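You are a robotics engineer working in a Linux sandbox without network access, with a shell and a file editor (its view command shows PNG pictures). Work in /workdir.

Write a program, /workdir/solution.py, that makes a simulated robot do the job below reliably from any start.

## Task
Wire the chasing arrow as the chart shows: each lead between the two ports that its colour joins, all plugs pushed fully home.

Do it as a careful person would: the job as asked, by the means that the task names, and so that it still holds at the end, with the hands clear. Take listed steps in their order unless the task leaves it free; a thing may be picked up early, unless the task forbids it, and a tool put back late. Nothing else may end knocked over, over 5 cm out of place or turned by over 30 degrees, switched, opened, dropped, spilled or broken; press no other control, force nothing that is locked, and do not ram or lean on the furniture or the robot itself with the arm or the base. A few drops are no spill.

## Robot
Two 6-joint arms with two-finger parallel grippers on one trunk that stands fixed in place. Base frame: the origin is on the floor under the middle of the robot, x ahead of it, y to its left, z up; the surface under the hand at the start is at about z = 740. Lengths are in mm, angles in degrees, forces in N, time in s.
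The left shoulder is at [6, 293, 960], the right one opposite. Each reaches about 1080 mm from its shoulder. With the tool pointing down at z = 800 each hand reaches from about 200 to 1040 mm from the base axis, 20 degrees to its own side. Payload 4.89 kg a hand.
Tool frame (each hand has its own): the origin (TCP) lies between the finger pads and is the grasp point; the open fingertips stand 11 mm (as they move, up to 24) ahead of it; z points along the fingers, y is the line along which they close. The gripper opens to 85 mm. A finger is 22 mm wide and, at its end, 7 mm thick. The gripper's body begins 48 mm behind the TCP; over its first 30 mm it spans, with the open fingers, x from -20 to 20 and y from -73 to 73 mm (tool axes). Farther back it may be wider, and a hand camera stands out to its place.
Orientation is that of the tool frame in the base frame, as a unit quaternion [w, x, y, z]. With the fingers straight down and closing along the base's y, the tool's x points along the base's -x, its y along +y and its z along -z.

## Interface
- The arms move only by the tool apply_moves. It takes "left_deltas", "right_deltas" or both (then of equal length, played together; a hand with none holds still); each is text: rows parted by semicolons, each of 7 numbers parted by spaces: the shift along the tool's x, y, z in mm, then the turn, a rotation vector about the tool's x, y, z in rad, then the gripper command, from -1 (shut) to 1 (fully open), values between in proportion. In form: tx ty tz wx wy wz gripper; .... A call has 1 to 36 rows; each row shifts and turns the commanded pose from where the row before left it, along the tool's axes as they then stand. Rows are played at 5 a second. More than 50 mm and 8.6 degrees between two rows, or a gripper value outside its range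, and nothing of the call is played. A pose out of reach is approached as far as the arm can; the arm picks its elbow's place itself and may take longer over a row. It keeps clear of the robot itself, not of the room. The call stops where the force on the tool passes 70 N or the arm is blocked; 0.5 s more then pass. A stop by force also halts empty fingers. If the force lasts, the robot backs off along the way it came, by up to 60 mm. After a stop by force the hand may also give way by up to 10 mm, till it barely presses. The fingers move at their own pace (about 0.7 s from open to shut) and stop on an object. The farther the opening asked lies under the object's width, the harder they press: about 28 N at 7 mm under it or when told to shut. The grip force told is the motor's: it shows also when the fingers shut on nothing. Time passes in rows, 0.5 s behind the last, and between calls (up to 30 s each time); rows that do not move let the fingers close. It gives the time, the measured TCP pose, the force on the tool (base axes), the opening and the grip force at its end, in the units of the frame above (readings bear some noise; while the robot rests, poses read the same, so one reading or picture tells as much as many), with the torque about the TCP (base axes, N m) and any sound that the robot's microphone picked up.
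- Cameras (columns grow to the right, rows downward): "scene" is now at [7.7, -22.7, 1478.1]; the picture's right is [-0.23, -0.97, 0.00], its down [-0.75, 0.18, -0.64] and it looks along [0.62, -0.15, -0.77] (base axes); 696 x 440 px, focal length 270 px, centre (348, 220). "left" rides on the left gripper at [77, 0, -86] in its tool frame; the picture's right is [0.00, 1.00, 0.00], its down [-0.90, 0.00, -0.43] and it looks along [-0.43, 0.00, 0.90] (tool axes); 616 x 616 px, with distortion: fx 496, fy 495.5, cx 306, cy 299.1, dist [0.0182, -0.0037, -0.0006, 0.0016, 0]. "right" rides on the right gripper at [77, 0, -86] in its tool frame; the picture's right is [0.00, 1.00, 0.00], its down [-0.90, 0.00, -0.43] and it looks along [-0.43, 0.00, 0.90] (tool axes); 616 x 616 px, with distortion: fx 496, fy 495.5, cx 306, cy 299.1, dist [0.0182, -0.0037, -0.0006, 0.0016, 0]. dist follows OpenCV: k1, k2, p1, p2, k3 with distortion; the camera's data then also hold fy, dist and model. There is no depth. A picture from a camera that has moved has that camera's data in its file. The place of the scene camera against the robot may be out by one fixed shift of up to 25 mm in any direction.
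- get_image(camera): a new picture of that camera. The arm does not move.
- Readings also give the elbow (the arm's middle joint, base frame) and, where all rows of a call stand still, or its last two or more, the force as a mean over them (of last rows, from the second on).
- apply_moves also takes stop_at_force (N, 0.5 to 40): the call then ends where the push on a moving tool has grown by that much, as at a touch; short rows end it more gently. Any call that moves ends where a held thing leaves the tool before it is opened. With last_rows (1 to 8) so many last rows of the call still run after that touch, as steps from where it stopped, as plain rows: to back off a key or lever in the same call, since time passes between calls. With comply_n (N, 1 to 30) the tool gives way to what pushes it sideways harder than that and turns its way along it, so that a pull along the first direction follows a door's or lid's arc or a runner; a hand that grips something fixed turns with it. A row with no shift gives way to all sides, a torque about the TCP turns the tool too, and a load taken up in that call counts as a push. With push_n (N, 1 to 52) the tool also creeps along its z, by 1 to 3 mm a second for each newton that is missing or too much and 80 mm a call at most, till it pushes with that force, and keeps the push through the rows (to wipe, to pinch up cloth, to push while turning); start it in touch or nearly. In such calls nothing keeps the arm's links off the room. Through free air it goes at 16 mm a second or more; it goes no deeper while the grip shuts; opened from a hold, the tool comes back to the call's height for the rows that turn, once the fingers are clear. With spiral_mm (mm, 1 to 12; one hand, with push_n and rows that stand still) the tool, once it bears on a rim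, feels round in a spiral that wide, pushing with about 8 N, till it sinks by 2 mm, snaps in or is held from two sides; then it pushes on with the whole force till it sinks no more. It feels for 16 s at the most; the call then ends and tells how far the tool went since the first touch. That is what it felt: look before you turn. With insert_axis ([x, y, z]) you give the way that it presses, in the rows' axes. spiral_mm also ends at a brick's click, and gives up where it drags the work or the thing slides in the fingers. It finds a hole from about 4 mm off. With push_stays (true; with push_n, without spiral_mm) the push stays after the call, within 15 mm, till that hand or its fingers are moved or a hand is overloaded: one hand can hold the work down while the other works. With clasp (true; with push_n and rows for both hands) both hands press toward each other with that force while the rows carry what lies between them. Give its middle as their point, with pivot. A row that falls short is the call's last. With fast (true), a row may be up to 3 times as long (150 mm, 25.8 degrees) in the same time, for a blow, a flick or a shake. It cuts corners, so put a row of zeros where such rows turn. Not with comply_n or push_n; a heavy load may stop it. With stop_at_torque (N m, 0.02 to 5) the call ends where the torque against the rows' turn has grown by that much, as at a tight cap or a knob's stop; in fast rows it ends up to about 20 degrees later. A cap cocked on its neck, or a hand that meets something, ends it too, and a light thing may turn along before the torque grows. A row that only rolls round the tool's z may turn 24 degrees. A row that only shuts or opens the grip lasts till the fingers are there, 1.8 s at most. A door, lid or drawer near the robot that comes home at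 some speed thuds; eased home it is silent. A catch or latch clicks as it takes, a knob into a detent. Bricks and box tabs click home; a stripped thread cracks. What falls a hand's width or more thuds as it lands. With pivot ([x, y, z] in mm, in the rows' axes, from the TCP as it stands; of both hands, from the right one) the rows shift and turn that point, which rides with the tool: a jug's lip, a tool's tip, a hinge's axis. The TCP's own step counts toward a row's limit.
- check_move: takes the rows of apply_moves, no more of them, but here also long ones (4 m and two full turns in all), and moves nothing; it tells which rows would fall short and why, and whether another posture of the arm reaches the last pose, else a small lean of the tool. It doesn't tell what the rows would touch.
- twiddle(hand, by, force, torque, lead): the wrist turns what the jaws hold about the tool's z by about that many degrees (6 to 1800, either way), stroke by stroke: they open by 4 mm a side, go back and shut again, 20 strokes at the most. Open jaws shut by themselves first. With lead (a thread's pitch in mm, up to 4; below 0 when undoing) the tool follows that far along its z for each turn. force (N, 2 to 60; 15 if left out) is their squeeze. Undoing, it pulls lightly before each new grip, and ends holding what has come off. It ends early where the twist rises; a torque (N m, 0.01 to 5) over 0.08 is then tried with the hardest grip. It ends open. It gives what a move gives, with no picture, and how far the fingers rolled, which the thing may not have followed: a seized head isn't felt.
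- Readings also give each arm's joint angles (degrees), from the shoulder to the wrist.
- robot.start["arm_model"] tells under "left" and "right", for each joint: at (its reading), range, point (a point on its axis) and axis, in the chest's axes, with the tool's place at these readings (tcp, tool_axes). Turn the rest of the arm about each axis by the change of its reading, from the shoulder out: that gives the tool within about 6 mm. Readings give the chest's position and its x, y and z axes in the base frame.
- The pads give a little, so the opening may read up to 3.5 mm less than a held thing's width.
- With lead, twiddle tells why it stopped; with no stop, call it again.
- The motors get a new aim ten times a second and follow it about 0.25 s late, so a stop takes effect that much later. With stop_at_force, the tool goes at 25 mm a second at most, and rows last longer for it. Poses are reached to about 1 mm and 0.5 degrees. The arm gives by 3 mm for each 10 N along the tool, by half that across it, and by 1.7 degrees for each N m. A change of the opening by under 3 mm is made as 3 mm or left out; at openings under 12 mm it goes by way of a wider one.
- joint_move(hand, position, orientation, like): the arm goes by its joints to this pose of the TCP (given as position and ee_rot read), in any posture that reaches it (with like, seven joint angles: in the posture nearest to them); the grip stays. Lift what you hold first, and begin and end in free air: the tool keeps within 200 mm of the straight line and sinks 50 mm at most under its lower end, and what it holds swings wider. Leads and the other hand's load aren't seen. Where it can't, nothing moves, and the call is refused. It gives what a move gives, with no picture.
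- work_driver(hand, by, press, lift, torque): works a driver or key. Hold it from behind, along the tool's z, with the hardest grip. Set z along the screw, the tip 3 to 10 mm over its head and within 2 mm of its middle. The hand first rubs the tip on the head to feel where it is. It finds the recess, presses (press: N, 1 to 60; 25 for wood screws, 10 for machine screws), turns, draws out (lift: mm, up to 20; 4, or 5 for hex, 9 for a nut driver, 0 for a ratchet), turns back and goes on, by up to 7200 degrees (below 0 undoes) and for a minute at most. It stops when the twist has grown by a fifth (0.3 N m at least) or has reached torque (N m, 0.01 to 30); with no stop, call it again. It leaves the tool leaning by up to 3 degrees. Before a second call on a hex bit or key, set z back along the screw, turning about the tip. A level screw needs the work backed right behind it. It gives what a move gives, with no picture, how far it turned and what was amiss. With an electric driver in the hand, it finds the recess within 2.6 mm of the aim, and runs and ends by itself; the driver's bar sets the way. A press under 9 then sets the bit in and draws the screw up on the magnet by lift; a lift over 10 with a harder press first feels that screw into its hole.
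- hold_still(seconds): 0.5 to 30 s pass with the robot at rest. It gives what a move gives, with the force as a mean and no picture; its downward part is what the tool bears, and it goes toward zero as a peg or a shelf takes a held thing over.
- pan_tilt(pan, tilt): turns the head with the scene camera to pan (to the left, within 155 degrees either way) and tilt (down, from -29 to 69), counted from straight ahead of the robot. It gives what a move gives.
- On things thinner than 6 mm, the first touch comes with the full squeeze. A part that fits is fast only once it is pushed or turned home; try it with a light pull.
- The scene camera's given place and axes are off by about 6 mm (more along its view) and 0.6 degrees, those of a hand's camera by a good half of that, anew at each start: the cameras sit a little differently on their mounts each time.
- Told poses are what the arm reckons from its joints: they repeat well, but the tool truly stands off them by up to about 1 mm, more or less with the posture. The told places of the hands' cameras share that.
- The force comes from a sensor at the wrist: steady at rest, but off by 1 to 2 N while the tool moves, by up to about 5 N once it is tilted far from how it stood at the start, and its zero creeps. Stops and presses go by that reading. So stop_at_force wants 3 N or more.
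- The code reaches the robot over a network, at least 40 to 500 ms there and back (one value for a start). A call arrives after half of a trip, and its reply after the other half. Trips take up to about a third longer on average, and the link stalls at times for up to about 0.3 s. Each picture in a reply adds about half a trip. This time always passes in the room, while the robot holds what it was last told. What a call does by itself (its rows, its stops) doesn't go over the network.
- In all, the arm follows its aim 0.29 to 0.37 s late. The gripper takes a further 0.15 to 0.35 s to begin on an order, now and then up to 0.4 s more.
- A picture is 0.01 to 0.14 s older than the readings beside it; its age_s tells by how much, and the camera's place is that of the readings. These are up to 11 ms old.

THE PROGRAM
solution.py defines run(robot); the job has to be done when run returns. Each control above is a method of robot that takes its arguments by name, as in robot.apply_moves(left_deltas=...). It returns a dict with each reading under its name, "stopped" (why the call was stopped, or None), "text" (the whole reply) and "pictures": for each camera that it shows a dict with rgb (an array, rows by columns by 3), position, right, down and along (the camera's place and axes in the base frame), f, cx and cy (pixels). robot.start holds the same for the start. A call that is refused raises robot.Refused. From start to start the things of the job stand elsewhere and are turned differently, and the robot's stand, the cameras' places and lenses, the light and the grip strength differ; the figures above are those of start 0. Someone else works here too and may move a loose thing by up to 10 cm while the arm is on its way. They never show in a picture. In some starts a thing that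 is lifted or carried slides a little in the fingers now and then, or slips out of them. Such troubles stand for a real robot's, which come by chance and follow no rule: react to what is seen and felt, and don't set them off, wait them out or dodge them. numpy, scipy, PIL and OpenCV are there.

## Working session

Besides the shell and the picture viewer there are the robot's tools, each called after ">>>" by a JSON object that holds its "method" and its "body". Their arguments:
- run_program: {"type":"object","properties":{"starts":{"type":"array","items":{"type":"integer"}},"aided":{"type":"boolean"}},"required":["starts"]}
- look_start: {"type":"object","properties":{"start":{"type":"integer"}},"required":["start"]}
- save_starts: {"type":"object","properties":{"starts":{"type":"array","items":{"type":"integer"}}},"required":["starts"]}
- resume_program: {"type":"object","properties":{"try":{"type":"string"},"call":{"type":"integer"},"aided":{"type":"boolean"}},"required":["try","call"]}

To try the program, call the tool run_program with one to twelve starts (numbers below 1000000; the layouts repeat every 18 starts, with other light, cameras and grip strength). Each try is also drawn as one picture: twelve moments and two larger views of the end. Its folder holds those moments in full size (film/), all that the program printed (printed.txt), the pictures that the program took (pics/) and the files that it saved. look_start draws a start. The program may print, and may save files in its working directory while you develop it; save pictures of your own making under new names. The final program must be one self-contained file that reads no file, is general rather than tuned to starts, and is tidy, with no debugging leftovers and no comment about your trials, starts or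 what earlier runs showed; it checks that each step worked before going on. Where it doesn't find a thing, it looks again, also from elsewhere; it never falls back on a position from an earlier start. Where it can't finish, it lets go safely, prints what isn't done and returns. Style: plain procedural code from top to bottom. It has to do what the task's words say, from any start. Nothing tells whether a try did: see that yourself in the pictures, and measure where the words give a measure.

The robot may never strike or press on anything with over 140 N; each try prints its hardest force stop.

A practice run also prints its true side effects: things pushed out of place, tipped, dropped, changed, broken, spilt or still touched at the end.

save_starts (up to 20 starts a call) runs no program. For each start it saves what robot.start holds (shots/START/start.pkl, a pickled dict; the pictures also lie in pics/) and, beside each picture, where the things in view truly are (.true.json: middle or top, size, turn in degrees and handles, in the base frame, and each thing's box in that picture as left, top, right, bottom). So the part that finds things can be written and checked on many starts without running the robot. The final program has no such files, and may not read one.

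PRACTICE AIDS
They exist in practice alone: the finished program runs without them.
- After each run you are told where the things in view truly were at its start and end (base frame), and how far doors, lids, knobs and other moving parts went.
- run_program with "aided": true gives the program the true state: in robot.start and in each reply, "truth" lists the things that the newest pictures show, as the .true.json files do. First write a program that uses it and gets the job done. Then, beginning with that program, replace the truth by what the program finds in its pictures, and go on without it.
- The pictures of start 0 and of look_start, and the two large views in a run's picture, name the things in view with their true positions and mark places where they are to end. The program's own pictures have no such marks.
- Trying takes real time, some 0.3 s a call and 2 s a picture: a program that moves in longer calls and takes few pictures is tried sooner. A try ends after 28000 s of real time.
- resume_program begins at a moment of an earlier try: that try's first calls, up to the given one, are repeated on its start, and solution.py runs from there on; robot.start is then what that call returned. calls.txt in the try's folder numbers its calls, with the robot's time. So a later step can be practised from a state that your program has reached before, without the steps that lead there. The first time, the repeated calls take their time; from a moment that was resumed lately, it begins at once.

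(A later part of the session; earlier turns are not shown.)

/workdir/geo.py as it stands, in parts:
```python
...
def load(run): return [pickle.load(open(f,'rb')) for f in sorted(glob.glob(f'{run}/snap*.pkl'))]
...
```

>>> {"method": "run_program", "body": {"starts": [3600,5401,7202,9003,10804,12605,14406,16207,18008,19809,21610,23411]}}

```text
start 3600: the program ran to its end; ended at 716 s after 327 calls; force stops 0; side effects: none; picture: runs/027_start3600/film.png
truly, at the start (base frame, mm): yellow lead middle [474.0, -157.0, 742.0]; yellow plug middle [446.0, 97.0, 746.0], turned 7.0 degrees; yellow plug middle [503.0, -412.0, 746.0], turned -174.0 degrees; blue lead middle [567.0, -188.0, 742.0]; blue plug middle [531.0, 66.0, 746.0], turned 9.0 degrees; blue plug middle [604.0, -441.0, 746.0], turned -172.0 degrees; red lead middle [638.0, -259.0, 742.0]; red plug middle [627.0, -3.0, 746.0], turned 3.0 degrees; red plug middle [651.0, -515.0, 746.0], turned -178.0 degrees; green lead middle [711.0, -305.0, 742.0]; green plug middle [677.0, -51.0, 746.0], turned 7.0 degrees; green plug middle [744.0, -559.0, 746.0], turned -172.0 degrees; black lead middle [546.0, 118.0, 742.0]; black plug middle [611.0, 181.0, 746.0], turned -62.0 degrees; black plug middle [653.0, 101.0, 746.0], turned -62.0 degrees
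truly, at the end (base frame, mm): yellow lead middle [670.0, -286.0, 760.0]; yellow plug middle [751.0, -86.0, 768.0], turned -90.0 degrees; yellow plug middle [751.0, -485.0, 768.0], turned -90.0 degrees; blue lead middle [630.0, -289.0, 752.0]; blue plug middle [751.0, -158.0, 768.0], turned -90.0 degrees; blue plug middle [751.0, -424.0, 768.0], turned -91.0 degrees; red lead middle [641.0, -204.0, 750.0]; red plug middle [751.0, -50.0, 768.0], turned -90.0 degrees; red plug middle [751.0, -365.0, 768.0], turned -90.0 degrees; green lead middle [627.0, -235.0, 751.0]; green plug middle [751.0, -122.0, 768.0], turned -90.0 degrees; green plug middle [751.0, -305.0, 768.0], turned -90.0 degrees; black lead middle [667.0, 89.0, 754.0]; black plug middle [751.0, 5.0, 768.0], turned -90.0 degrees
All ten plugs are home, as the chart shows.

start 5401: the program ran to its end; ended at 1907 s after 830 calls; force stops 0; side effects: none; picture: runs/027_start5401/film.png
truly, at the start (base frame, mm): yellow lead middle [473.0, -105.0, 742.0]; yellow plug middle [429.0, 147.0, 746.0], turned 10.0 degrees; yellow plug middle [518.0, -357.0, 746.0], turned -170.0 degrees; blue lead middle [568.0, -219.0, 742.0]; blue plug middle [570.0, 38.0, 746.0], turned 0.0 degrees; blue plug middle [567.0, -475.0, 746.0], turned 179.0 degrees; red lead middle [733.0, -106.0, 743.0]; red plug middle [707.0, 145.0, 746.0], turned 3.0 degrees; red plug middle [701.0, -345.0, 747.0], turned 148.0 degrees; green lead middle [724.0, -244.0, 742.0]; green plug middle [684.0, 7.0, 746.0], turned 6.0 degrees; green plug middle [751.0, -495.0, 746.0], turned 171.0 degrees; black lead middle [515.0, 203.0, 742.0]; black plug middle [615.0, 217.0, 746.0], turned -108.0 degrees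; black plug middle [587.0, 131.0, 746.0], turned -108.0 degrees; wiring chart middle [949.0, 140.0, 873.0], turned -90.0 degrees
truly, at the end (base frame, mm): yellow lead middle [670.0, -185.0, 760.0]; yellow plug middle [751.0, 14.0, 768.0], turned -90.0 degrees; yellow plug middle [751.0, -385.0, 768.0], turned -91.0 degrees; blue lead middle [632.0, -201.0, 751.0]; blue plug middle [751.0, -58.0, 768.0], turned -90.0 degrees; blue plug middle [751.0, -325.0, 768.0], turned -90.0 degrees; red lead middle [640.0, -107.0, 752.0]; red plug middle [751.0, 50.0, 768.0], turned -89.0 degrees; red plug middle [751.0, -265.0, 768.0], turned -90.0 degrees; green lead middle [635.0, -126.0, 775.0]; green plug middle [751.0, -22.0, 768.0], turned -87.0 degrees; green plug middle [751.0, -205.0, 768.0], turned -90.0 degrees; black lead middle [665.0, 175.0, 754.0]
All ten plugs are home, as the chart shows.

start 7202: the program ran to its end; ended at 569 s after 313 calls; force stops 0; side effects: none; picture: runs/027_start7202/film.png
truly, at the start (base frame, mm): yellow lead middle [439.0, -181.0, 742.0]; yellow plug middle [505.0, 63.0, 746.0], turned -6.0 degrees; yellow plug middle [388.0, -429.0, 746.0], turned 166.0 degrees; blue lead middle [473.0, -270.0, 743.0]; blue plug middle [434.0, -20.0, 746.0], turned 20.0 degrees; blue plug middle [483.0, -526.0, 746.0], turned -178.0 degrees; red lead middle [565.0, -259.0, 742.0]; red plug middle [541.0, -4.0, 746.0], turned 6.0 degrees; red plug middle [589.0, -514.0, 746.0], turned -175.0 degrees; green lead middle [625.0, -283.0, 742.0]; green plug middle [624.0, -27.0, 746.0], turned 0.0 degrees; green plug middle [624.0, -539.0, 746.0], turned -180.0 degrees; black lead middle [499.0, 130.0, 742.0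]; black plug middle [577.0, 187.0, 746.0], turned -75.0 degrees; black plug middle [601.0, 100.0, 746.0], turned -75.0 degrees; wiring chart middle [889.0, 0.0, 873.0], turned -90.0 degrees
truly, at the end (base frame, mm): yellow lead middle [620.0, -285.0, 760.0]; yellow plug middle [701.0, -86.0, 768.0], turned -90.0 degrees; yellow plug middle [701.0, -485.0, 768.0], turned -90.0 degrees; blue lead middle [581.0, -297.0, 752.0]; blue plug middle [701.0, -158.0, 768.0], turned -90.0 degrees; blue plug middle [701.0, -425.0, 768.0], turned -90.0 degrees; red lead middle [590.0, -208.0, 751.0]; red plug middle [701.0, -50.0, 768.0], turned -90.0 degrees; red plug middle [701.0, -365.0, 768.0], turned -90.0 degrees; green lead middle [573.0, -218.0, 751.0]; green plug middle [701.0, -122.0, 768.0], turned -90.0 degrees; green plug middle [701.0, -305.0, 768.0], turned -90.0 degrees; black lead middle [615.0, 83.0, 754.0]; black plug middle [701.0, 145.0, 768.0], turned -90.0 degrees
All ten plugs are home, as the chart shows.

start 9003: the program ran to its end; ended at 768 s after 372 calls; force stops 0; side effects: none; picture: runs/027_start9003/film.png
truly, at the start (base frame, mm): yellow lead middle [517.0, -112.0, 742.0]; yellow plug middle [535.0, 143.0, 746.0], turned -4.0 degrees; yellow plug middle [500.0, -368.0, 746.0], turned 176.0 degrees; blue lead middle [630.0, -225.0, 743.0]; blue plug middle [579.0, 26.0, 746.0], turned 13.0 degrees; blue plug middle [676.0, -477.0, 746.0], turned -170.0 degrees; red lead middle [610.0, 33.0, 742.0]; red plug middle [611.0, 289.0, 746.0], turned -2.0 degrees; red plug middle [603.0, -223.0, 746.0], turned 178.0 degrees; green lead middle [655.0, -37.0, 742.0]; green plug middle [630.0, 217.0, 746.0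], turned 3.0 degrees; green plug middle [695.0, -290.0, 746.0], turned -170.0 degrees; black lead middle [623.0, 308.0, 742.0]; black plug middle [705.0, 367.0, 746.0], turned -81.0 degrees; black plug middle [720.0, 278.0, 746.0], turned -81.0 degrees; wiring chart middle [939.0, 150.0, 873.0], turned -90.0 degrees
truly, at the end (base frame, mm): yellow lead middle [667.0, -133.0, 756.0]; yellow plug middle [751.0, 64.0, 768.0], turned -89.0 degrees; yellow plug middle [751.0, -335.0, 768.0], turned -90.0 degrees; blue lead middle [634.0, -143.0, 749.0]; blue plug middle [751.0, -8.0, 768.0], turned -90.0 degrees; blue plug middle [751.0, -275.0, 768.0], turned -90.0 degrees; red lead middle [642.0, -55.0, 752.0]; red plug middle [751.0, 100.0, 768.0], turned -90.0 degrees; red plug middle [751.0, -215.0, 769.0], turned -90.0 degrees; green lead middle [641.0, -107.0, 759.0]; green plug middle [751.0, 28.0, 767.0], turned -90.0 degrees; green plug middle [751.0, -155.0, 768.0], turned -90.0 degrees; black lead middle [665.0, 225.0, 754.0]; black plug middle [751.0, 295.0, 768.0], turned -90.0 degrees; black plug middle [751.0, 155.0, 768.0], turned -90.0 degrees
All ten plugs are home, as the chart shows.

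start 10804: the program ran to its end; ended at 526 s after 314 calls; force stops 0; side effects: none; picture: runs/027_start10804/film.png
truly, at the start (base frame, mm): yellow lead middle [523.0, -63.0, 742.0]; yellow plug middle [533.0, 193.0, 746.0], turned -2.0 degrees; yellow plug middle [513.0, -320.0, 746.0], turned 178.0 degrees; blue lead middle [630.0, -72.0, 742.0]; blue plug middle [617.0, 184.0, 746.0], turned 4.0 degrees; blue plug middle [644.0, -328.0, 746.0], turned -177.0 degrees; red lead middle [656.0, 26.0, 743.0]; red plug middle [654.0, 283.0, 747.0], turned 1.0 degrees; red plug middle [659.0, -230.0, 746.0], turned -180.0 degrees; green lead middle [717.0, -84.0, 742.0]; green plug middle [719.0, 172.0, 746.0], turned -1.0 degrees; green plug middle [715.0, -341.0, 746.0], turned 179.0 degrees; black lead middle [607.0, 267.0, 742.0]; black plug middle [668.0, 348.0, 746.0], turned -63.0 degrees; black plug middle [708.0, 267.0, 746.0], turned -63.0 degrees
truly, at the end (base frame, mm): yellow lead middle [720.0, -134.0, 760.0]; yellow plug middle [801.0, 64.0, 768.0], turned -90.0 degrees; yellow plug middle [801.0, -335.0, 768.0], turned -90.0 degrees; blue lead middle [681.0, -145.0, 751.0]; blue plug middle [801.0, -8.0, 768.0], turned -90.0 degrees; blue plug middle [801.0, -275.0, 768.0], turned -90.0 degrees; red lead middle [690.0, -54.0, 750.0]; red plug middle [801.0, 100.0, 768.0], turned -90.0 degrees; red plug middle [801.0, -215.0, 768.0], turned -90.0 degrees; green lead middle [673.0, -64.0, 751.0]; green plug middle [801.0, 28.0, 768.0], turned -90.0 degrees; green plug middle [801.0, -155.0, 768.0], turned -90.0 degrees; black lead middle [715.0, 225.0, 754.0]; black plug middle [801.0, 295.0, 768.0], turned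 -90.0 degrees
All ten plugs are home, as the chart shows.

start 12605: the program ran to its end; ended at 732 s after 373 calls; force stops 0; side effects: none; picture: runs/027_start12605/film.png
truly, at the start (base frame, mm): yellow lead middle [588.0, 35.0, 742.0]; yellow plug middle [613.0, 290.0, 746.0], turned -5.0 degrees; yellow plug middle [563.0, -220.0, 746.0], turned 174.0 degrees; blue lead middle [636.0, -42.0, 742.0]; blue plug middle [668.0, 212.0, 746.0], turned -6.0 degrees; blue plug middle [606.0, -297.0, 746.0], turned 173.0 degrees; red lead middle [803.0, 16.0, 743.0]; red plug middle [845.0, 255.0, 746.0], turned 11.0 degrees; red plug middle [731.0, -219.0, 746.0], turned -175.0 degrees; green lead middle [791.0, -83.0, 742.0]; green plug middle [783.0, 173.0, 746.0], turned 0.0 degrees; green plug middle [805.0, -339.0, 746.0], turned -177.0 degrees; black lead middle [629.0, 338.0, 742.0]; black plug middle [719.0, 353.0, 746.0], turned -97.0 degrees; black plug middle [708.0, 264.0, 746.0], turned -97.0 degrees
truly, at the end (base frame, mm): yellow lead middle [770.0, -85.0, 760.0]; yellow plug middle [851.0, 114.0, 768.0], turned -90.0 degrees; yellow plug middle [851.0, -285.0, 767.0], turned -90.0 degrees; blue lead middle [731.0, -97.0, 752.0]; blue plug middle [851.0, 42.0, 768.0], turned -90.0 degrees; blue plug middle [851.0, -225.0, 768.0], turned -90.0 degrees; red lead middle [741.0, -3.0, 752.0]; red plug middle [851.0, 150.0, 768.0], turned -90.0 degrees; red plug middle [851.0, -165.0, 768.0], turned -90.0 degrees; green lead middle [724.0, -16.0, 750.0]; green plug middle [851.0, 78.0, 768.0], turned -90.0 degrees; green plug middle [851.0, -105.0, 768.0], turned -90.0 degrees; black lead middle [767.0, 288.0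, 754.0]; black plug middle [851.0, 205.0, 768.0], turned -90.0 degrees
All ten plugs are home, as the chart shows.

start 14406: the program ran to its end; ended at 645 s after 339 calls; force stops 1, the hardest at 70 N; side effects: none; picture: runs/027_start14406/film.png
truly, at the start (base frame, mm): yellow lead middle [537.0, -178.0, 742.0]; yellow plug middle [471.0, 70.0, 746.0], turned 15.0 degrees; yellow plug middle [603.0, -425.0, 746.0], turned -165.0 degrees; blue lead middle [731.0, -350.0, 744.0]; blue plug middle [763.0, -104.0, 746.0], turned 11.0 degrees; blue plug middle [706.0, -599.0, 746.0], turned -177.0 degrees; red lead middle [789.0, -281.0, 742.0]; red plug middle [773.0, -25.0, 746.0], turned 4.0 degrees; red plug middle [807.0, -536.0, 746.0], turned -177.0 degrees; green lead middle [725.0, -205.0, 742.0]; green plug middle [706.0, 50.0, 746.0], turned 4.0 degrees; green plug middle [742.0, -460.0, 746.0], turned 178.0 degrees; black lead middle [571.0, 174.0, 742.0]; black plug middle [665.0, 213.0, 746.0], turned -94.0 degrees; black plug middle [658.0, 123.0, 746.0], turned -94.0 degrees
truly, at the end (base frame, mm): yellow lead middle [720.0, -236.0, 761.0]; yellow plug middle [801.0, -36.0, 768.0], turned -90.0 degrees; yellow plug middle [801.0, -435.0, 768.0], turned -90.0 degrees; blue lead middle [681.0, -242.0, 751.0]; blue plug middle [801.0, -108.0, 768.0], turned -90.0 degrees; blue plug middle [801.0, -375.0, 768.0], turned -90.0 degrees; red lead middle [690.0, -155.0, 753.0]; red plug middle [801.0, 0.0, 768.0], turned -90.0 degrees; red plug middle [801.0, -315.0, 768.0], turned -90.0 degrees; green lead middle [684.0, -147.0, 751.0]; green plug middle [801.0, -72.0, 768.0], turned -90.0 degrees; green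 plug middle [801.0, -255.0, 768.0], turned -90.0 degrees; black lead middle [715.0, 125.0, 754.0]; black plug middle [801.0, 195.0, 768.0], turned -90.0 degrees; black plug middle [801.0, 55.0, 768.0], turned -90.0 degrees
All ten plugs are home, as the chart shows.

start 16207: the program ran to its end; ended at 563 s after 320 calls; force stops 0; side effects: none; picture: runs/027_start16207/film.png
truly, at the start (base frame, mm): yellow lead middle [543.0, -53.0, 742.0]; yellow plug middle [486.0, 196.0, 746.0], turned 15.0 degrees; yellow plug middle [611.0, -299.0, 746.0], turned -163.0 degrees; blue lead middle [565.0, -196.0, 743.0]; blue plug middle [551.0, 53.0, 746.0], turned 16.0 degrees; blue plug middle [624.0, -435.0, 746.0], turned -153.0 degrees; red lead middle [634.0, -107.0, 742.0]; red plug middle [602.0, 147.0, 746.0], turned 8.0 degrees; red plug middle [667.0, -361.0, 746.0], turned -173.0 degrees; green lead middle [685.0, -111.0, 742.0]; green plug middle [652.0, 143.0, 746.0], turned 7.0 degrees; green plug middle [717.0, -365.0, 746.0], turned -173.0 degrees; black lead middle [614.0, 204.0, 742.0]; black plug middle [689.0, 258.0, 746.0], turned -71.0 degrees; black plug middle [718.0, 172.0, 746.0], turned -71.0 degrees
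truly, at the end (base frame, mm): yellow lead middle [720.0, -186.0, 760.0]; yellow plug middle [801.0, 14.0, 768.0], turned -90.0 degrees; yellow plug middle [801.0, -385.0, 768.0], turned -90.0 degrees; blue lead middle [681.0, -191.0, 751.0]; blue plug middle [801.0, -58.0, 768.0], turned -90.0 degrees; blue plug middle [801.0, -325.0, 767.0], turned -90.0 degrees; red lead middle [690.0, -107.0, 751.0]; red plug middle [801.0, 50.0, 768.0], turned -90.0 degrees; red plug middle [801.0, -265.0, 768.0], turned -90.0 degrees; green lead middle [673.0, -115.0, 751.0]; green plug middle [801.0, -22.0, 769.0], turned -90.0 degrees; green plug middle [801.0, -205.0, 768.0], turned -90.0 degrees; black lead middle [717.0, 188.0, 754.0]
All ten plugs are home, as the chart shows.

start 18008: the program ran to its end; ended at 624 s after 322 calls; force stops 0; side effects: none; picture: runs/027_start18008/film.png
truly, at the start (base frame, mm): yellow lead middle [521.0, -195.0, 742.0]; yellow plug middle [582.0, 54.0, 746.0], turned -13.0 degrees; yellow plug middle [460.0, -444.0, 746.0], turned 166.0 degrees; blue lead middle [599.0, -252.0, 742.0]; blue plug middle [634.0, 2.0, 746.0], turned -5.0 degrees; blue plug middle [563.0, -506.0, 746.0], turned 171.0 degrees; red lead middle [682.0, -280.0, 742.0]; red plug middle [685.0, -30.0, 746.0], turned 12.0 degrees; red plug middle [698.0, -533.0, 746.0], turned -178.0 degrees; green lead middle [693.0, -179.0, 743.0]; green plug middle [632.0, 67.0, 746.0], turned 13.0 degrees; green plug middle [751.0, -426.0, 746.0], turned -171.0 degrees; black lead middle [621.0, 167.0, 742.0]; black plug middle [720.0, 192.0, 746.0], turned -102.0 degrees; black plug middle [701.0, 104.0, 746.0], turned -102.0 degrees
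truly, at the end (base frame, mm): yellow lead middle [720.0, -285.0, 760.0]; yellow plug middle [801.0, -86.0, 768.0], turned -90.0 degrees; yellow plug middle [801.0, -485.0, 768.0], turned -90.0 degrees; blue lead middle [681.0, -296.0, 752.0]; blue plug middle [801.0, -158.0, 768.0], turned -90.0 degrees; blue plug middle [801.0, -425.0, 768.0], turned -90.0 degrees; red lead middle [691.0, -208.0, 751.0]; red plug middle [801.0, -50.0, 768.0], turned -90.0 degrees; red plug middle [801.0, -365.0, 768.0], turned -90.0 degrees; green lead middle [672.0, -214.0, 751.0]; green plug middle [801.0, -122.0, 768.0], turned -90.0 degrees; green plug middle [801.0, -305.0, 768.0], turned -90.0 degrees; black lead middle [715.0, 75.0, 754.0]; black plug middle [801.0, 5.0, 768.0], turned -90.0 degrees
All ten plugs are home, as the chart shows.

start 19809: the program ran to its end; ended at 655 s after 385 calls; force stops 0; side effects: none; picture: runs/027_start19809/film.png
truly, at the start (base frame, mm): yellow lead middle [583.0, -164.0, 742.0]; yellow plug middle [604.0, 87.0, 746.0], turned 7.0 degrees; yellow plug middle [556.0, -418.0, 746.0], turned 174.0 degrees; blue lead middle [634.0, -226.0, 743.0]; blue plug middle [563.0, 5.0, 747.0], turned 41.0 degrees; blue plug middle [633.0, -479.0, 746.0], turned -176.0 degrees; red lead middle [696.0, -155.0, 742.0]; red plug middle [732.0, 99.0, 746.0], turned -7.0 degrees; red plug middle [662.0, -409.0, 746.0], turned 172.0 degrees; green lead middle [786.0, -245.0, 742.0]; green plug middle [779.0, 12.0, 746.0], turned 1.0 degrees; green plug middle [793.0, -501.0, 746.0], turned -178.0 degrees; black lead middle [646.0, 267.0, 742.0]; black plug middle [745.0, 290.0, 746.0], turned -103.0 degrees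; black plug middle [725.0, 203.0, 746.0], turned -103.0 degrees
truly, at the end (base frame, mm): yellow lead middle [717.0, -236.0, 758.0]; yellow plug middle [801.0, -36.0, 768.0], turned -89.0 degrees; yellow plug middle [801.0, -435.0, 768.0], turned -90.0 degrees; blue lead middle [681.0, -244.0, 750.0]; blue plug middle [801.0, -108.0, 768.0], turned -90.0 degrees; blue plug middle [801.0, -375.0, 768.0], turned -90.0 degrees; red lead middle [691.0, -155.0, 751.0]; red plug middle [801.0, 0.0, 768.0], turned -90.0 degrees; red plug middle [801.0, -315.0, 768.0], turned -90.0 degrees; green lead middle [761.0, -189.0, 751.0]; green plug middle [801.0, -72.0, 769.0], turned -90.0 degrees; green plug middle [801.0, -255.0, 768.0], turned -89.0 degrees; black lead middle [715.0, 125.0, 754.0]; black plug middle [801.0, 195.0, 768.0], turned -90.0 degrees
All ten plugs are home, as the chart shows.

start 21610: the program ran to its end; ended at 784 s after 411 calls; force stops 0; side effects: none; picture: runs/027_start21610/film.png
truly, at the start (base frame, mm): yellow lead middle [523.0, -107.0, 742.0]; yellow plug middle [540.0, 138.0, 746.0], turned 14.0 degrees; yellow plug middle [501.0, -356.0, 746.0], turned -177.0 degrees; blue lead middle [650.0, -258.0, 742.0]; blue plug middle [669.0, -4.0, 746.0], turned 0.0 degrees; blue plug middle [637.0, -513.0, 746.0], turned 176.0 degrees; red lead middle [645.0, -102.0, 743.0]; red plug middle [618.0, 151.0, 746.0], turned 8.0 degrees; red plug middle [681.0, -352.0, 746.0], turned 179.0 degrees; green lead middle [529.0, -111.0, 743.0]; green plug middle [500.0, 143.0, 746.0], turned 7.0 degrees; green plug middle [567.0, -365.0, 746.0], turned -173.0 degrees; black lead middle [497.0, 225.0, 742.0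]; black plug middle [571.0, 295.0, 746.0], turned -73.0 degrees; black plug middle [597.0, 209.0, 746.0], turned -73.0 degrees; wiring chart middle [896.0, 111.0, 873.0], turned -91.0 degrees
truly, at the end (base frame, mm): yellow lead middle [618.0, -186.0, 755.0]; yellow plug middle [701.0, 14.0, 768.0], turned -90.0 degrees; yellow plug middle [701.0, -385.0, 768.0], turned -90.0 degrees; blue lead middle [606.0, -232.0, 755.0]; blue plug middle [701.0, -58.0, 768.0], turned -90.0 degrees; blue plug middle [701.0, -325.0, 768.0], turned -88.0 degrees; red lead middle [591.0, -109.0, 750.0]; red plug middle [701.0, 50.0, 768.0], turned -90.0 degrees; red plug middle [701.0, -265.0, 768.0], turned -90.0 degrees; green lead middle [572.0, -105.0, 752.0]; green plug middle [701.0, -22.0, 768.0], turned -90.0 degrees; green plug middle [701.0, -205.0, 768.0], turned -90.0 degrees; black lead middle [615.0, 176.0, 754.0]; black plug middle [701.0, 245.0, 768.0], turned -90.0 degrees
All ten plugs are home, as the chart shows.

start 23411: the program ran to its end; ended at 690 s after 358 calls; force stops 0; side effects: none; picture: runs/027_start23411/film.png
truly, at the start (base frame, mm): yellow lead middle [462.0, -13.0, 742.0]; yellow plug middle [446.0, 243.0, 746.0], turned 4.0 degrees; yellow plug middle [478.0, -269.0, 746.0], turned -177.0 degrees; blue lead middle [652.0, -54.0, 743.0]; blue plug middle [633.0, 201.0, 746.0], turned 0.0 degrees; blue plug middle [667.0, -308.0, 746.0], turned 179.0 degrees; red lead middle [546.0, -112.0, 742.0]; red plug middle [534.0, 143.0, 746.0], turned 3.0 degrees; red plug middle [559.0, -368.0, 746.0], turned -178.0 degrees; green lead middle [655.0, -140.0, 742.0]; green plug middle [704.0, 106.0, 746.0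], turned -23.0 degrees; green plug middle [652.0, -395.0, 746.0], turned -180.0 degrees; black lead middle [534.0, 323.0, 742.0]; black plug middle [633.0, 345.0, 746.0], turned -104.0 degrees; black plug middle [612.0, 258.0, 746.0], turned -104.0 degrees; wiring chart middle [889.0, 150.0, 873.0], turned -90.0 degrees
truly, at the end (base frame, mm): yellow lead middle [620.0, -136.0, 760.0]; yellow plug middle [701.0, 64.0, 768.0], turned -90.0 degrees; yellow plug middle [701.0, -335.0, 768.0], turned -90.0 degrees; blue lead middle [582.0, -137.0, 750.0]; blue plug middle [701.0, -8.0, 768.0], turned -90.0 degrees; blue plug middle [701.0, -275.0, 768.0], turned -90.0 degrees; red lead middle [590.0, -57.0, 754.0]; red plug middle [701.0, 100.0, 768.0], turned -90.0 degrees; red plug middle [701.0, -215.0, 768.0], turned -90.0 degrees; green lead middle [574.0, -47.0, 751.0]; green plug middle [701.0, 28.0, 768.0], turned -90.0 degrees; green plug middle [701.0, -155.0, 768.0], turned -90.0 degrees; black lead middle [615.0, 225.0, 754.0]
All ten plugs are home, as the chart shows.
```

View /workdir/runs/027_start5401/film.png

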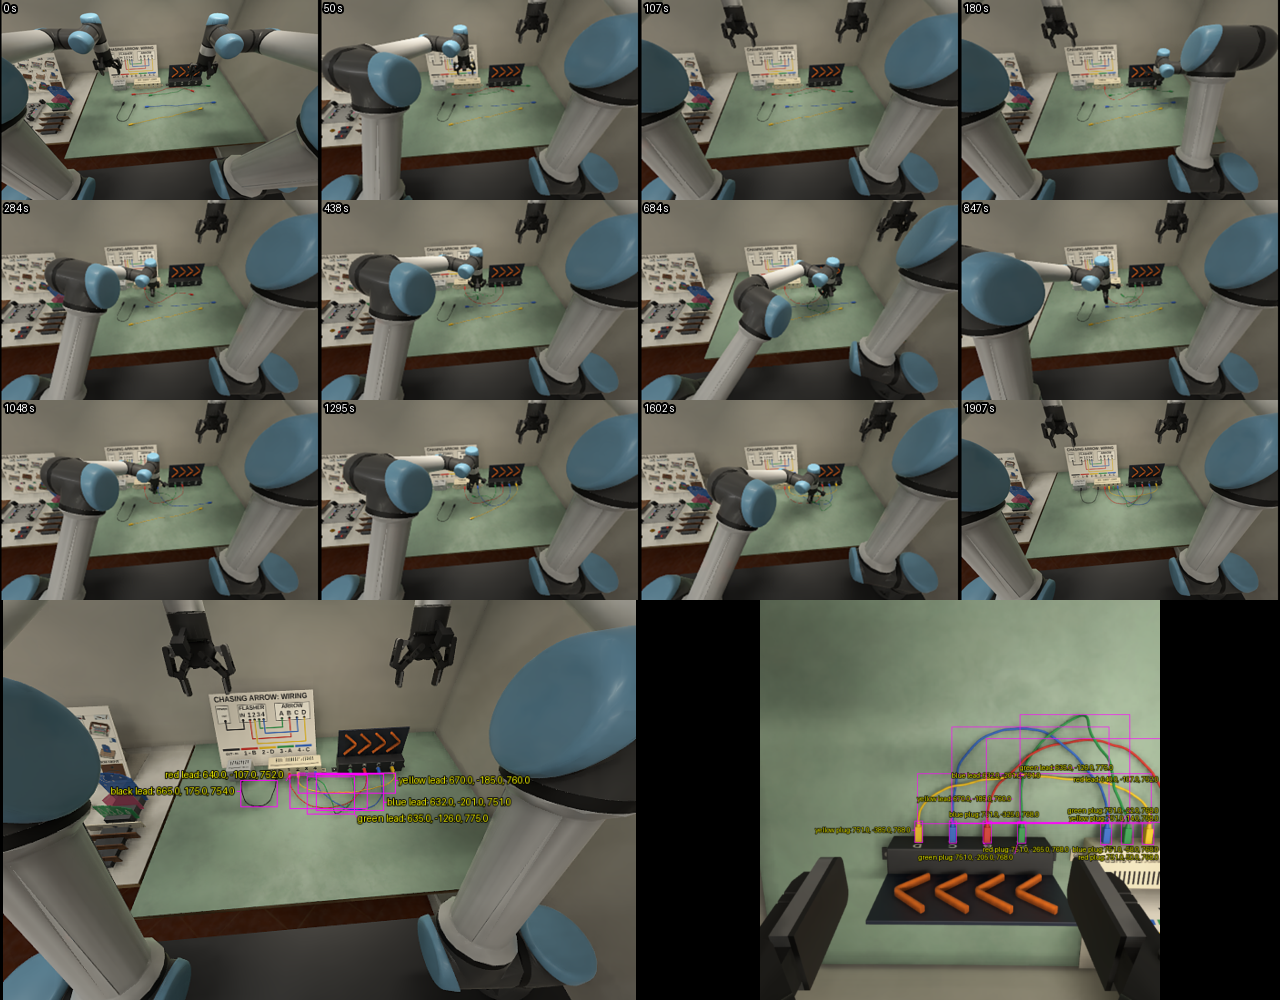

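```bash
cd /workdir && ls runs/027_start14406 runs/027_start14406/pics | head -12; head -3 runs/027_start14406/calls.txt | cut -c1-250; grep -n -i "70 N\|passed\|overload\|blocked" runs/027_start14406/calls.txt | cut -c1-300 | head
```

```text
runs/027_start14406:
calls.txt
film
film.png
pics
printed.txt
solution.py

runs/027_start14406/pics:
000_left.json
000_left.png
000_right.json
1 1.7 s apply_moves
2 2.8 s apply_moves
3 4.7 s apply_moves
```

```bash
cd /workdir && cat p1_base.py p2_see.py p3_do.py dev2.py > solution.py; ls runs/027_start5401/pics | wc -l; cat runs/027_start5401/pics/$(ls runs/027_start5401/pics | grep json | sed -n 60p); python3 - <<'EOF'
import glob,json,cv2,numpy as np
fs=sorted(glob.glob('/workdir/runs/027_start5401/pics/*.json'),key=lambda f:int(f.split('/')[-1].split('_')[0]))
sel=[]
for f in fs[20:]:
    j=json.load(open(f))
    if j['position'][2]<1000 and 'left' in f: sel.append((f,j))
print(len(sel))
tiles=[]
for f,j in sel[:50]:
    im=cv2.imread(f[:-4]+'png')[::-1,::-1]; im=(255*(im/255.)**0.75).astype(np.uint8)
    im=np.ascontiguousarray(cv2.resize(im[60:460,108:508],(180,180),interpolation=cv2.INTER_AREA)); cv2.putText(im,f.split('/')[-1][:3],(3,14),0,.5,(255,0,255),2); tiles.append(im)
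while len(tiles)%10: tiles.append(tiles[0]*0)
cv2.imwrite('/workdir/v/a.png',np.vstack([np.hstack(tiles[i:i+10]) for i in range(0,len(tiles),10)]))
EOF
```

```text
386
{"position": [556.3, 206.1, 1300.1], "right": [-0.0038, 1.0, -0.003], "down": [0.973, 0.0044, 0.231], "along": [0.231, -0.002, -0.973], "f": 496.0, "cx": 306.0, "cy": 299.1, "fy": 495.5, "dist": [0.0182, -0.0037, -0.0006, 0.0016, 0], "model": "radial", "age_s": 0.038}67
```

View /workdir/v/a.png

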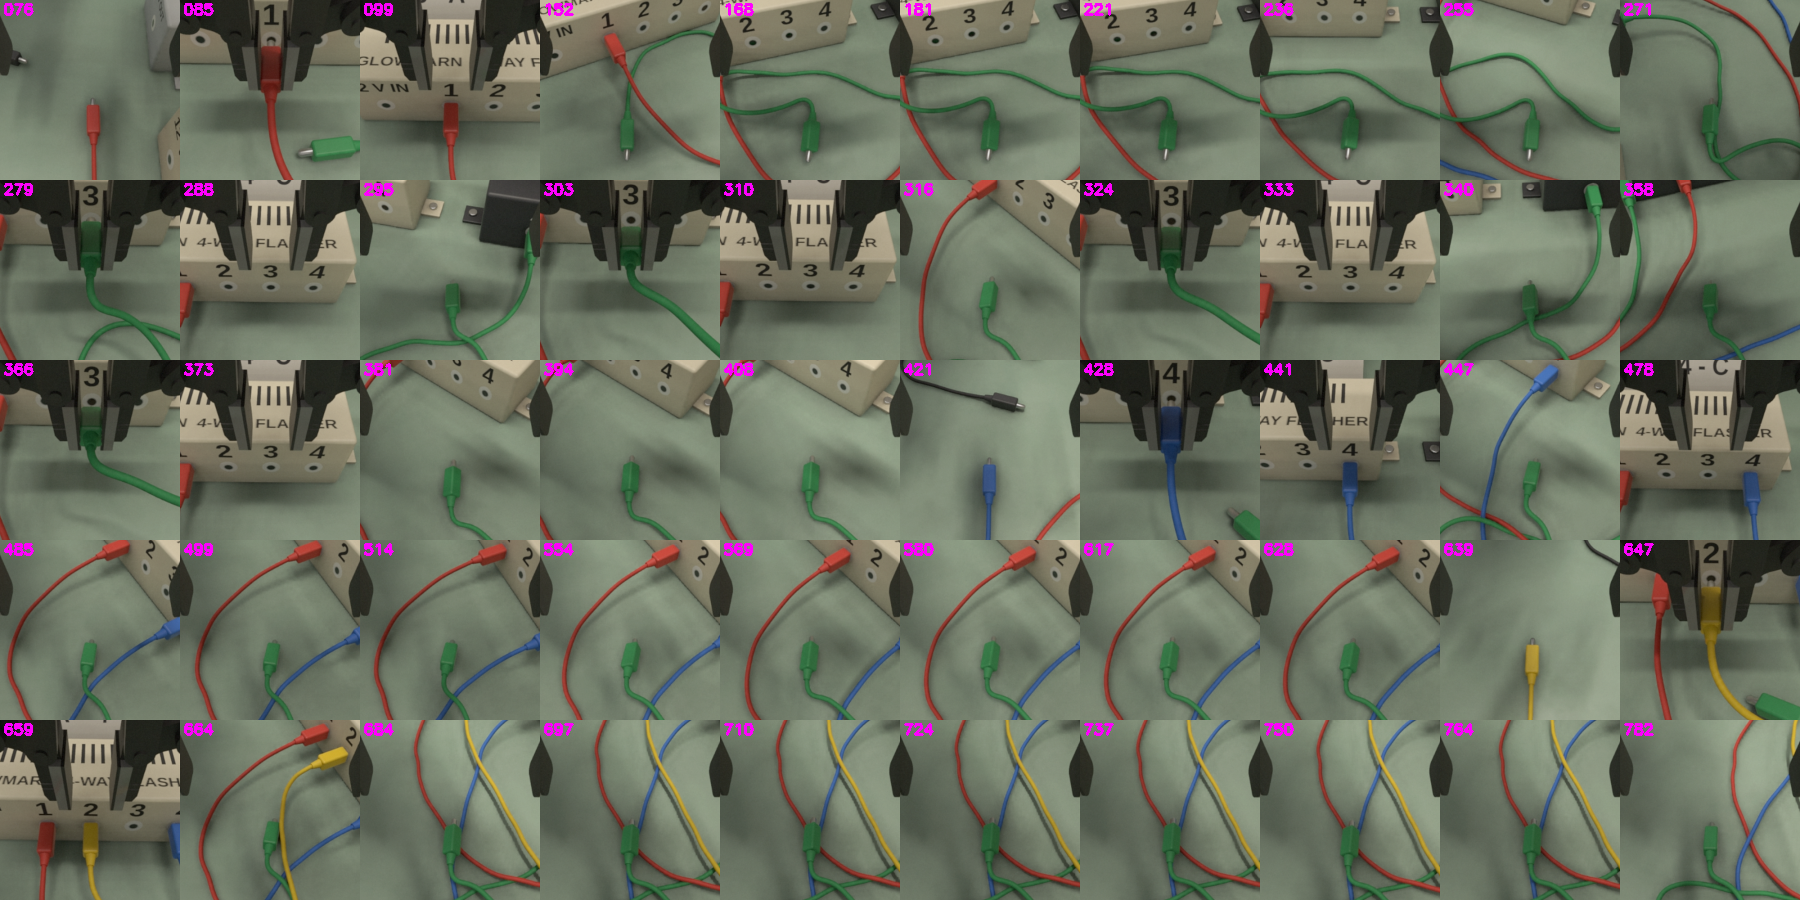

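>>> {"method": "run_program", "body": {"starts": [5401,14406], "aided": true}}

```text
start 5401: the program ran to its end; ended at 920 s after 409 calls; force stops 0; side effects: none; picture: runs/028_start5401/film.png
truly, at the start (base frame, mm): yellow lead middle [473.0, -105.0, 742.0]; yellow plug middle [429.0, 147.0, 746.0], turned 10.0 degrees; yellow plug middle [518.0, -357.0, 746.0], turned -170.0 degrees; blue lead middle [568.0, -219.0, 742.0]; blue plug middle [570.0, 38.0, 746.0], turned 0.0 degrees; blue plug middle [567.0, -475.0, 746.0], turned 179.0 degrees; red lead middle [733.0, -106.0, 743.0]; red plug middle [707.0, 145.0, 746.0], turned 3.0 degrees; red plug middle [701.0, -345.0, 747.0], turned 148.0 degrees; green lead middle [724.0, -244.0, 742.0]; green plug middle [684.0, 7.0, 746.0], turned 6.0 degrees; green plug middle [751.0, -495.0, 746.0], turned 171.0 degrees; black lead middle [515.0, 203.0, 742.0]; black plug middle [615.0, 217.0, 746.0], turned -108.0 degrees; black plug middle [587.0, 131.0, 746.0], turned -108.0 degrees; wiring chart middle [949.0, 140.0, 873.0], turned -90.0 degrees
truly, at the end (base frame, mm): yellow lead middle [670.0, -186.0, 759.0]; yellow plug middle [751.0, 14.0, 768.0], turned -90.0 degrees; yellow plug middle [751.0, -385.0, 768.0], turned -90.0 degrees; blue lead middle [631.0, -191.0, 751.0]; blue plug middle [751.0, -58.0, 768.0], turned -90.0 degrees; blue plug middle [751.0, -325.0, 768.0], turned -90.0 degrees; red lead middle [641.0, -114.0, 750.0]; red plug middle [751.0, 50.0, 768.0], turned -90.0 degrees; red plug middle [751.0, -265.0, 768.0], turned -90.0 degrees; green lead middle [712.0, -55.0, 754.0]; green plug middle [751.0, -22.0, 768.0], turned -90.0 degrees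; green plug middle [751.0, -205.0, 768.0], turned -90.0 degrees; black lead middle [665.0, 175.0, 754.0]
All ten plugs are home, as the chart shows.
end 920.0 calls 409 10

start 14406: the program ran to its end; ended at 641 s after 336 calls; force stops 0; side effects: none; picture: runs/028_start14406/film.png
truly, at the start (base frame, mm): yellow lead middle [537.0, -178.0, 742.0]; yellow plug middle [471.0, 70.0, 746.0], turned 15.0 degrees; yellow plug middle [603.0, -425.0, 746.0], turned -165.0 degrees; blue lead middle [731.0, -350.0, 744.0]; blue plug middle [763.0, -104.0, 746.0], turned 11.0 degrees; blue plug middle [706.0, -599.0, 746.0], turned -177.0 degrees; red lead middle [789.0, -281.0, 742.0]; red plug middle [773.0, -25.0, 746.0], turned 4.0 degrees; red plug middle [807.0, -536.0, 746.0], turned -177.0 degrees; green lead middle [725.0, -205.0, 742.0]; green plug middle [706.0, 50.0, 746.0], turned 4.0 degrees; green plug middle [742.0, -460.0, 746.0], turned 178.0 degrees; black lead middle [571.0, 174.0, 742.0]; black plug middle [665.0, 213.0, 746.0], turned -94.0 degrees; black plug middle [658.0, 123.0, 746.0], turned -94.0 degrees
truly, at the end (base frame, mm): yellow lead middle [720.0, -235.0, 760.0]; yellow plug middle [801.0, -36.0, 768.0], turned -90.0 degrees; yellow plug middle [801.0, -435.0, 768.0], turned -91.0 degrees; blue lead middle [681.0, -243.0, 751.0]; blue plug middle [801.0, -108.0, 768.0], turned -90.0 degrees; blue plug middle [801.0, -375.0, 768.0], turned -90.0 degrees; red lead middle [690.0, -156.0, 753.0]; red plug middle [801.0, 0.0, 768.0], turned -90.0 degrees; red plug middle [801.0, -315.0, 768.0], turned -90.0 degrees; green lead middle [685.0, -140.0, 751.0]; green plug middle [801.0, -72.0,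 768.0], turned -90.0 degrees; green plug middle [801.0, -255.0, 768.0], turned -90.0 degrees; black lead middle [715.0, 125.0, 754.0]; black plug middle [801.0, 195.0, 768.0], turned -90.0 degrees; black plug middle [801.0, 55.0, 768.0], turned -90.0 degrees
All ten plugs are home, as the chart shows.
end 640.9 calls 336 10
```

```bash
cd /workdir && python3 - <<'EOF'
import glob,json,numpy as np
for run in ('027_start14406','028_start14406'):
    calls=[l.split() for l in open(f'runs/{run}/calls.txt')]
    out=[]
    for f in sorted(glob.glob(f'runs/{run}/pics/*.json')):
        n=int(f.split('/')[-1][:3]); j=json.load(open(f))
        if n>40 and j['position'][2]<1250: out.append('%d%s(%.0f,%.0f,%.0f)'%(n,f.split('_')[-1][0],*j['position']))
    print(run,' '.join(out))
EOF
python3 rep.py '028_*' | cut -c1-150; grep "find_holds\| take " runs/028_start14406/log.txt | head -12 | cut -c1-120
```

```text
027_start14406 41l(675,109,984) 44l(555,134,882) 46l(638,227,925) 49l(569,55,1090) 55r(773,-439,972) 74l(774,-133,934) 90r(743,-374,935) 100r(673,-252,888) 113r(708,-253,928) 118l(750,-122,934) 135l(753,-48,934) 144l(675,0,887) 157l(710,0,927) 163r(719,-167,936) 171r(674,-105,887) 184r(709,-105,927) 189r(695,-469,935) 198r(674,-372,887) 210r(709,-372,927) 215l(679,67,935) 223l(674,-73,886) 236l(710,-73,926) 242r(616,-326,935) 249r(673,-313,888) 262r(708,-312,928) 268r(580,-342,935) 276r(674,-432,887) 288r(709,-433,927) 294l(538,-129,935) 302l(674,-37,887) 313l(710,-37,927) 318l(581,218,936) 326l(674,194,887) 339l(710,194,926) 344l(620,168,935) 352l(675,55,887) 363l(710,55,927) 365l(710,195,926) 367l(710,54,925) 369l(710,1,926) 371l(709,-38,927) 373l(709,-71,926) 377r(708,-105,928) 379r(708,-252,927) 381r(708,-312,928) 383r(708,-372,927) 385r(709,-433,927)
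028_start14406 41l(674,110,984) 44l(555,134,882) 46l(640,228,926) 49l(569,54,1091) 55r(799,-450,936) 74l(774,-145,933) 91r(743,-375,935) 100r(673,-253,887) 113r(708,-253,927) 118l(740,-133,935) 136l(742,-81,935) 144l(675,-0,888) 156l(710,-0,928) 162r(714,-169,935) 170r(674,-106,888) 183r(709,-106,928) 189l(678,69,935) 197l(674,-73,886) 209l(710,-74,926) 215r(694,-469,936) 223r(675,-372,887) 234r(710,-372,927) 240r(618,-330,936) 248r(673,-312,887) 260r(709,-313,927) 266r(581,-343,936) 274r(673,-432,888) 284r(709,-432,928) 290l(544,-129,936) 297l(675,-35,887) 309l(710,-36,927) 314l(583,218,935) 322l(675,195,887) 335l(710,194,927) 340l(621,170,934) 348l(675,55,887) 360l(710,55,927) 362l(710,196,927) 364l(710,54,925) 366l(710,0,927) 368l(710,-35,926) 370l(710,-72,927) 374r(708,-105,928) 376r(709,-252,926) 378r(709,-313,926) 380r(710,-372,928) 382r(708,-433,928)
028_start5401 All ten plugs are home, as the chart shows.
end 920.0 calls 409 10 {'B': 6, 'SQ': 10} gaps -0.84 0.26
  414 #185 v35 find_holds l green u,v [-182.4, -93.83] yaw 95 m 0.91 cov 0 -> []
  425 #190 v38 find_holds l green u,v [-182.77, -93.93] yaw 95 m 0.90 cov 0 -> []
028_start14406 All ten plugs are home, as the chart shows.
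end 640.9 calls 336 10 {'B': 2, 'SQ': 10} gaps -0.62 0.64
  117 #66 v5 rake left K0 tip 1.4 end u -75
64 #44 v2 find_holds r red u,v [-6.57, -589.35] yaw -86 m 0.97 cov 0 -> ['B', 'B', 'B', 'pin', 'K0', 'K45', 'K80', 'K120
74 #48 v2 take right s=B True tip 1.9 gap 12.0 F 30.8
99 #59 v5 find_holds l red u,v [-37.92, -116.49] yaw 90 m 0.97 cov 0 -> ['K0']
125 #71 v8 find_holds r green u,v [-71.56, -513.31] yaw -92 m 0.97 cov 0 -> ['SQ', 'B', 'B', 'B', 45, 70, 95, 'pin', 'R6
135 #75 v8 take right s=SQ True tip 2.8 gap 12.0 F 30.8
174 #94 v13 find_holds l red u,v [-83.33, -105.08] yaw 96 m 0.96 cov 0 -> ['B', 'B', 'pin', 'R60', 'R100', 'R140']
184 #98 v13 take left s=B True tip 1.8 gap 12.0 F 30.9
204 #108 v16 find_holds l red u,v [-80.28, -52.53] yaw 96 m 0.97 cov 0 -> ['SQ', 'B', 'B', 'B', 45, 'pin', 'R60', 'R100'
215 #112 v16 take left s=SQ True tip 3.1 gap 12.0 F 30.9
247 #131 v21 find_holds r blue u,v [-90.5, -142.19] yaw 83 m 0.97 cov 0 -> ['SQ', 'B', 'B', 'B', 'pin', 205, 230, 255, '
259 #135 v21 take right s=SQ True tip 3.3 gap 12.0 F 31.6
292 #155 v26 find_holds l green u,v [-107.1, 90.4] yaw 68 m 0.97 cov 0 -> ['SQ', 'B', 'B', 'B', 55, 80, 105, 'pin', 130,
```

```bash
cd /workdir && sed -n '52,92p' runs/027_start14406/calls.txt | awk '{printf "%s:%s:%s ", $1,$2,substr($4,1,3)}'; echo; cat runs/027_start14406/pics/055_right.json; echo; cat runs/027_start14406/pics/074_left.json; echo; cat > solution.py <<'EOF'
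def run(robot):
    s=robot.start
    print(s['stopped'], s['left_position'], s['right_position'], s['left_force'], s['right_force'])
EOF
python3 - <<'EOF'
import cv2,numpy as np
t=[]
for f in ('053_right','055_right','072_right','074_left','088_right','090_right'):
    im=cv2.imread(f'/workdir/runs/027_start14406/pics/{f}.png')
    if im is None: print('no',f); continue
    im=np.ascontiguousarray(cv2.resize((255*(im[::-1,::-1]/255.)**0.75).astype(np.uint8),(400,400))); cv2.putText(im,f,(3,14),0,.5,(255,0,255),2); t.append(im)
cv2.imwrite('/workdir/v/a.png',np.hstack(t[:4]))
EOF
```

```text
52:86.3:app 53:88.4:app 54:90.5:app 55:93.7:app 56:93.9:get 57:94.3:get 58:98.7:app 59:98.9:get 60:101.8:app 61:105.1:app 62:109.5:app 63:110.6:app 64:113.9:app 65:115.2:app 66:117.2:app 67:120.3:app 68:120.5:get 69:120.8:get 70:125.4:app 71:125.6:get 72:128.2:app 73:129.2:app 74:133.3:app 75:135.4:app 76:138.0:app 77:146.8:app 78:147.0:get 79:148.9:app 80:150.7:app 81:153.8:app 82:156.7:app 83:158.2:app 84:159.7:app 85:160.8:app 86:162.4:app 87:164.1:app 88:165.4:app 89:165.6:get 90:168.6:app 91:168.8:get 92:169.1:get 
{"position": [772.7, -439.1, 972.5], "right": [0.9707, 0.2401, -0.008], "down": [0.2225, -0.8866, 0.4055], "along": [0.0903, -0.3954, -0.9141], "f": 496.0, "cx": 306.0, "cy": 299.1, "fy": 495.5, "dist": [0.0182, -0.0037, -0.0006, 0.0016, 0], "model": "radial", "age_s": 0.024}
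{"position": [774.2, -133.0, 933.9], "right": [-0.9999, 0.0171, -0.0016], "down": [0.0148, 0.9036, 0.4281], "along": [0.0088, 0.4279, -0.9038], "f": 496.0, "cx": 306.0, "cy": 299.1, "fy": 495.5, "dist": [0.0182, -0.0037, -0.0006, 0.0016, 0], "model": "radial", "age_s": 0.039}
no 053_right[ WARN:0@0.009] global loadsave.cpp:275 findDecoder imread_('/workdir/runs/027_start14406/pics/053_right.png'): can't open/read file: check file path/integrity
```

View /workdir/v/a.png

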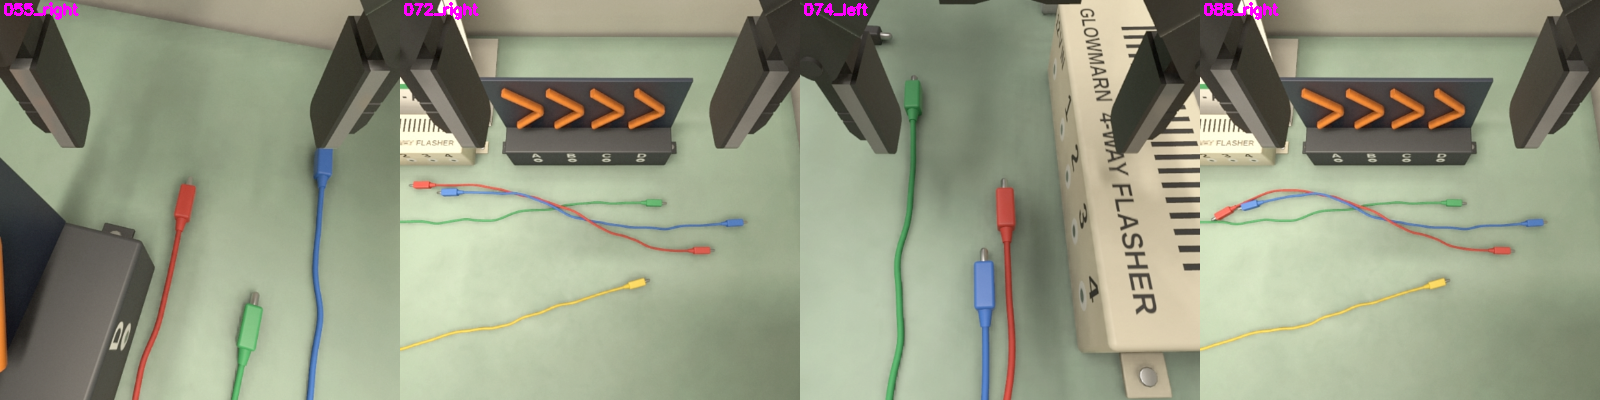

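>>> {"method": "resume_program", "body": {"try": "027_start14406", "call": 73}}

```text
start 14406: the program ran to its end; ended at 129 s after 0 calls; force stops 1, the hardest at 70 N; side effects: none; picture: runs/029_start14406/film.png
truly, at the start (base frame, mm): yellow lead middle [537.0, -178.0, 742.0]; yellow plug middle [471.0, 70.0, 746.0], turned 15.0 degrees; yellow plug middle [603.0, -425.0, 746.0], turned -165.0 degrees; blue lead middle [731.0, -350.0, 744.0]; blue plug middle [763.0, -104.0, 746.0], turned 11.0 degrees; blue plug middle [706.0, -599.0, 746.0], turned -177.0 degrees; red lead middle [789.0, -281.0, 742.0]; red plug middle [773.0, -25.0, 746.0], turned 4.0 degrees; red plug middle [807.0, -536.0, 746.0], turned -177.0 degrees; green lead middle [725.0, -205.0, 742.0]; green plug middle [706.0, 50.0, 746.0], turned 4.0 degrees; green plug middle [742.0, -460.0, 746.0], turned 178.0 degrees; black lead middle [571.0, 174.0, 742.0]; black plug middle [665.0, 213.0, 746.0], turned -94.0 degrees; black plug middle [658.0, 123.0, 746.0], turned -94.0 degrees
truly, at the end (base frame, mm): yellow lead middle [537.0, -178.0, 742.0]; yellow plug middle [471.0, 70.0, 746.0], turned 15.0 degrees; yellow plug middle [603.0, -425.0, 746.0], turned -165.0 degrees; blue lead middle [723.0, -348.0, 744.0]; blue plug middle [739.0, -100.0, 746.0], turned 17.0 degrees; blue plug middle [706.0, -600.0, 746.0], turned -176.0 degrees; red lead middle [722.0, -295.0, 744.0]; red plug middle [725.0, -56.0, 746.0], turned 32.0 degrees; red plug middle [658.0, -539.0, 746.0], turned 178.0 degrees; green lead middle [725.0, -205.0, 742.0]; green plug middle [706.0, 50.0, 746.0], turned 4.0 degrees; green plug middle [742.0, -460.0, 746.0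], turned 178.0 degrees; black lead middle [571.0, 174.0, 742.0]; black plug middle [665.0, 213.0, 746.0], turned -94.0 degrees; black plug middle [658.0, 123.0, 746.0], turned -94.0 degrees
None [664.0, 155.5, 1199.3] [742.2, -452.3, 844.2] [0.4, 1.0, -0.2] [0.3, 0.2, 0.8]
```

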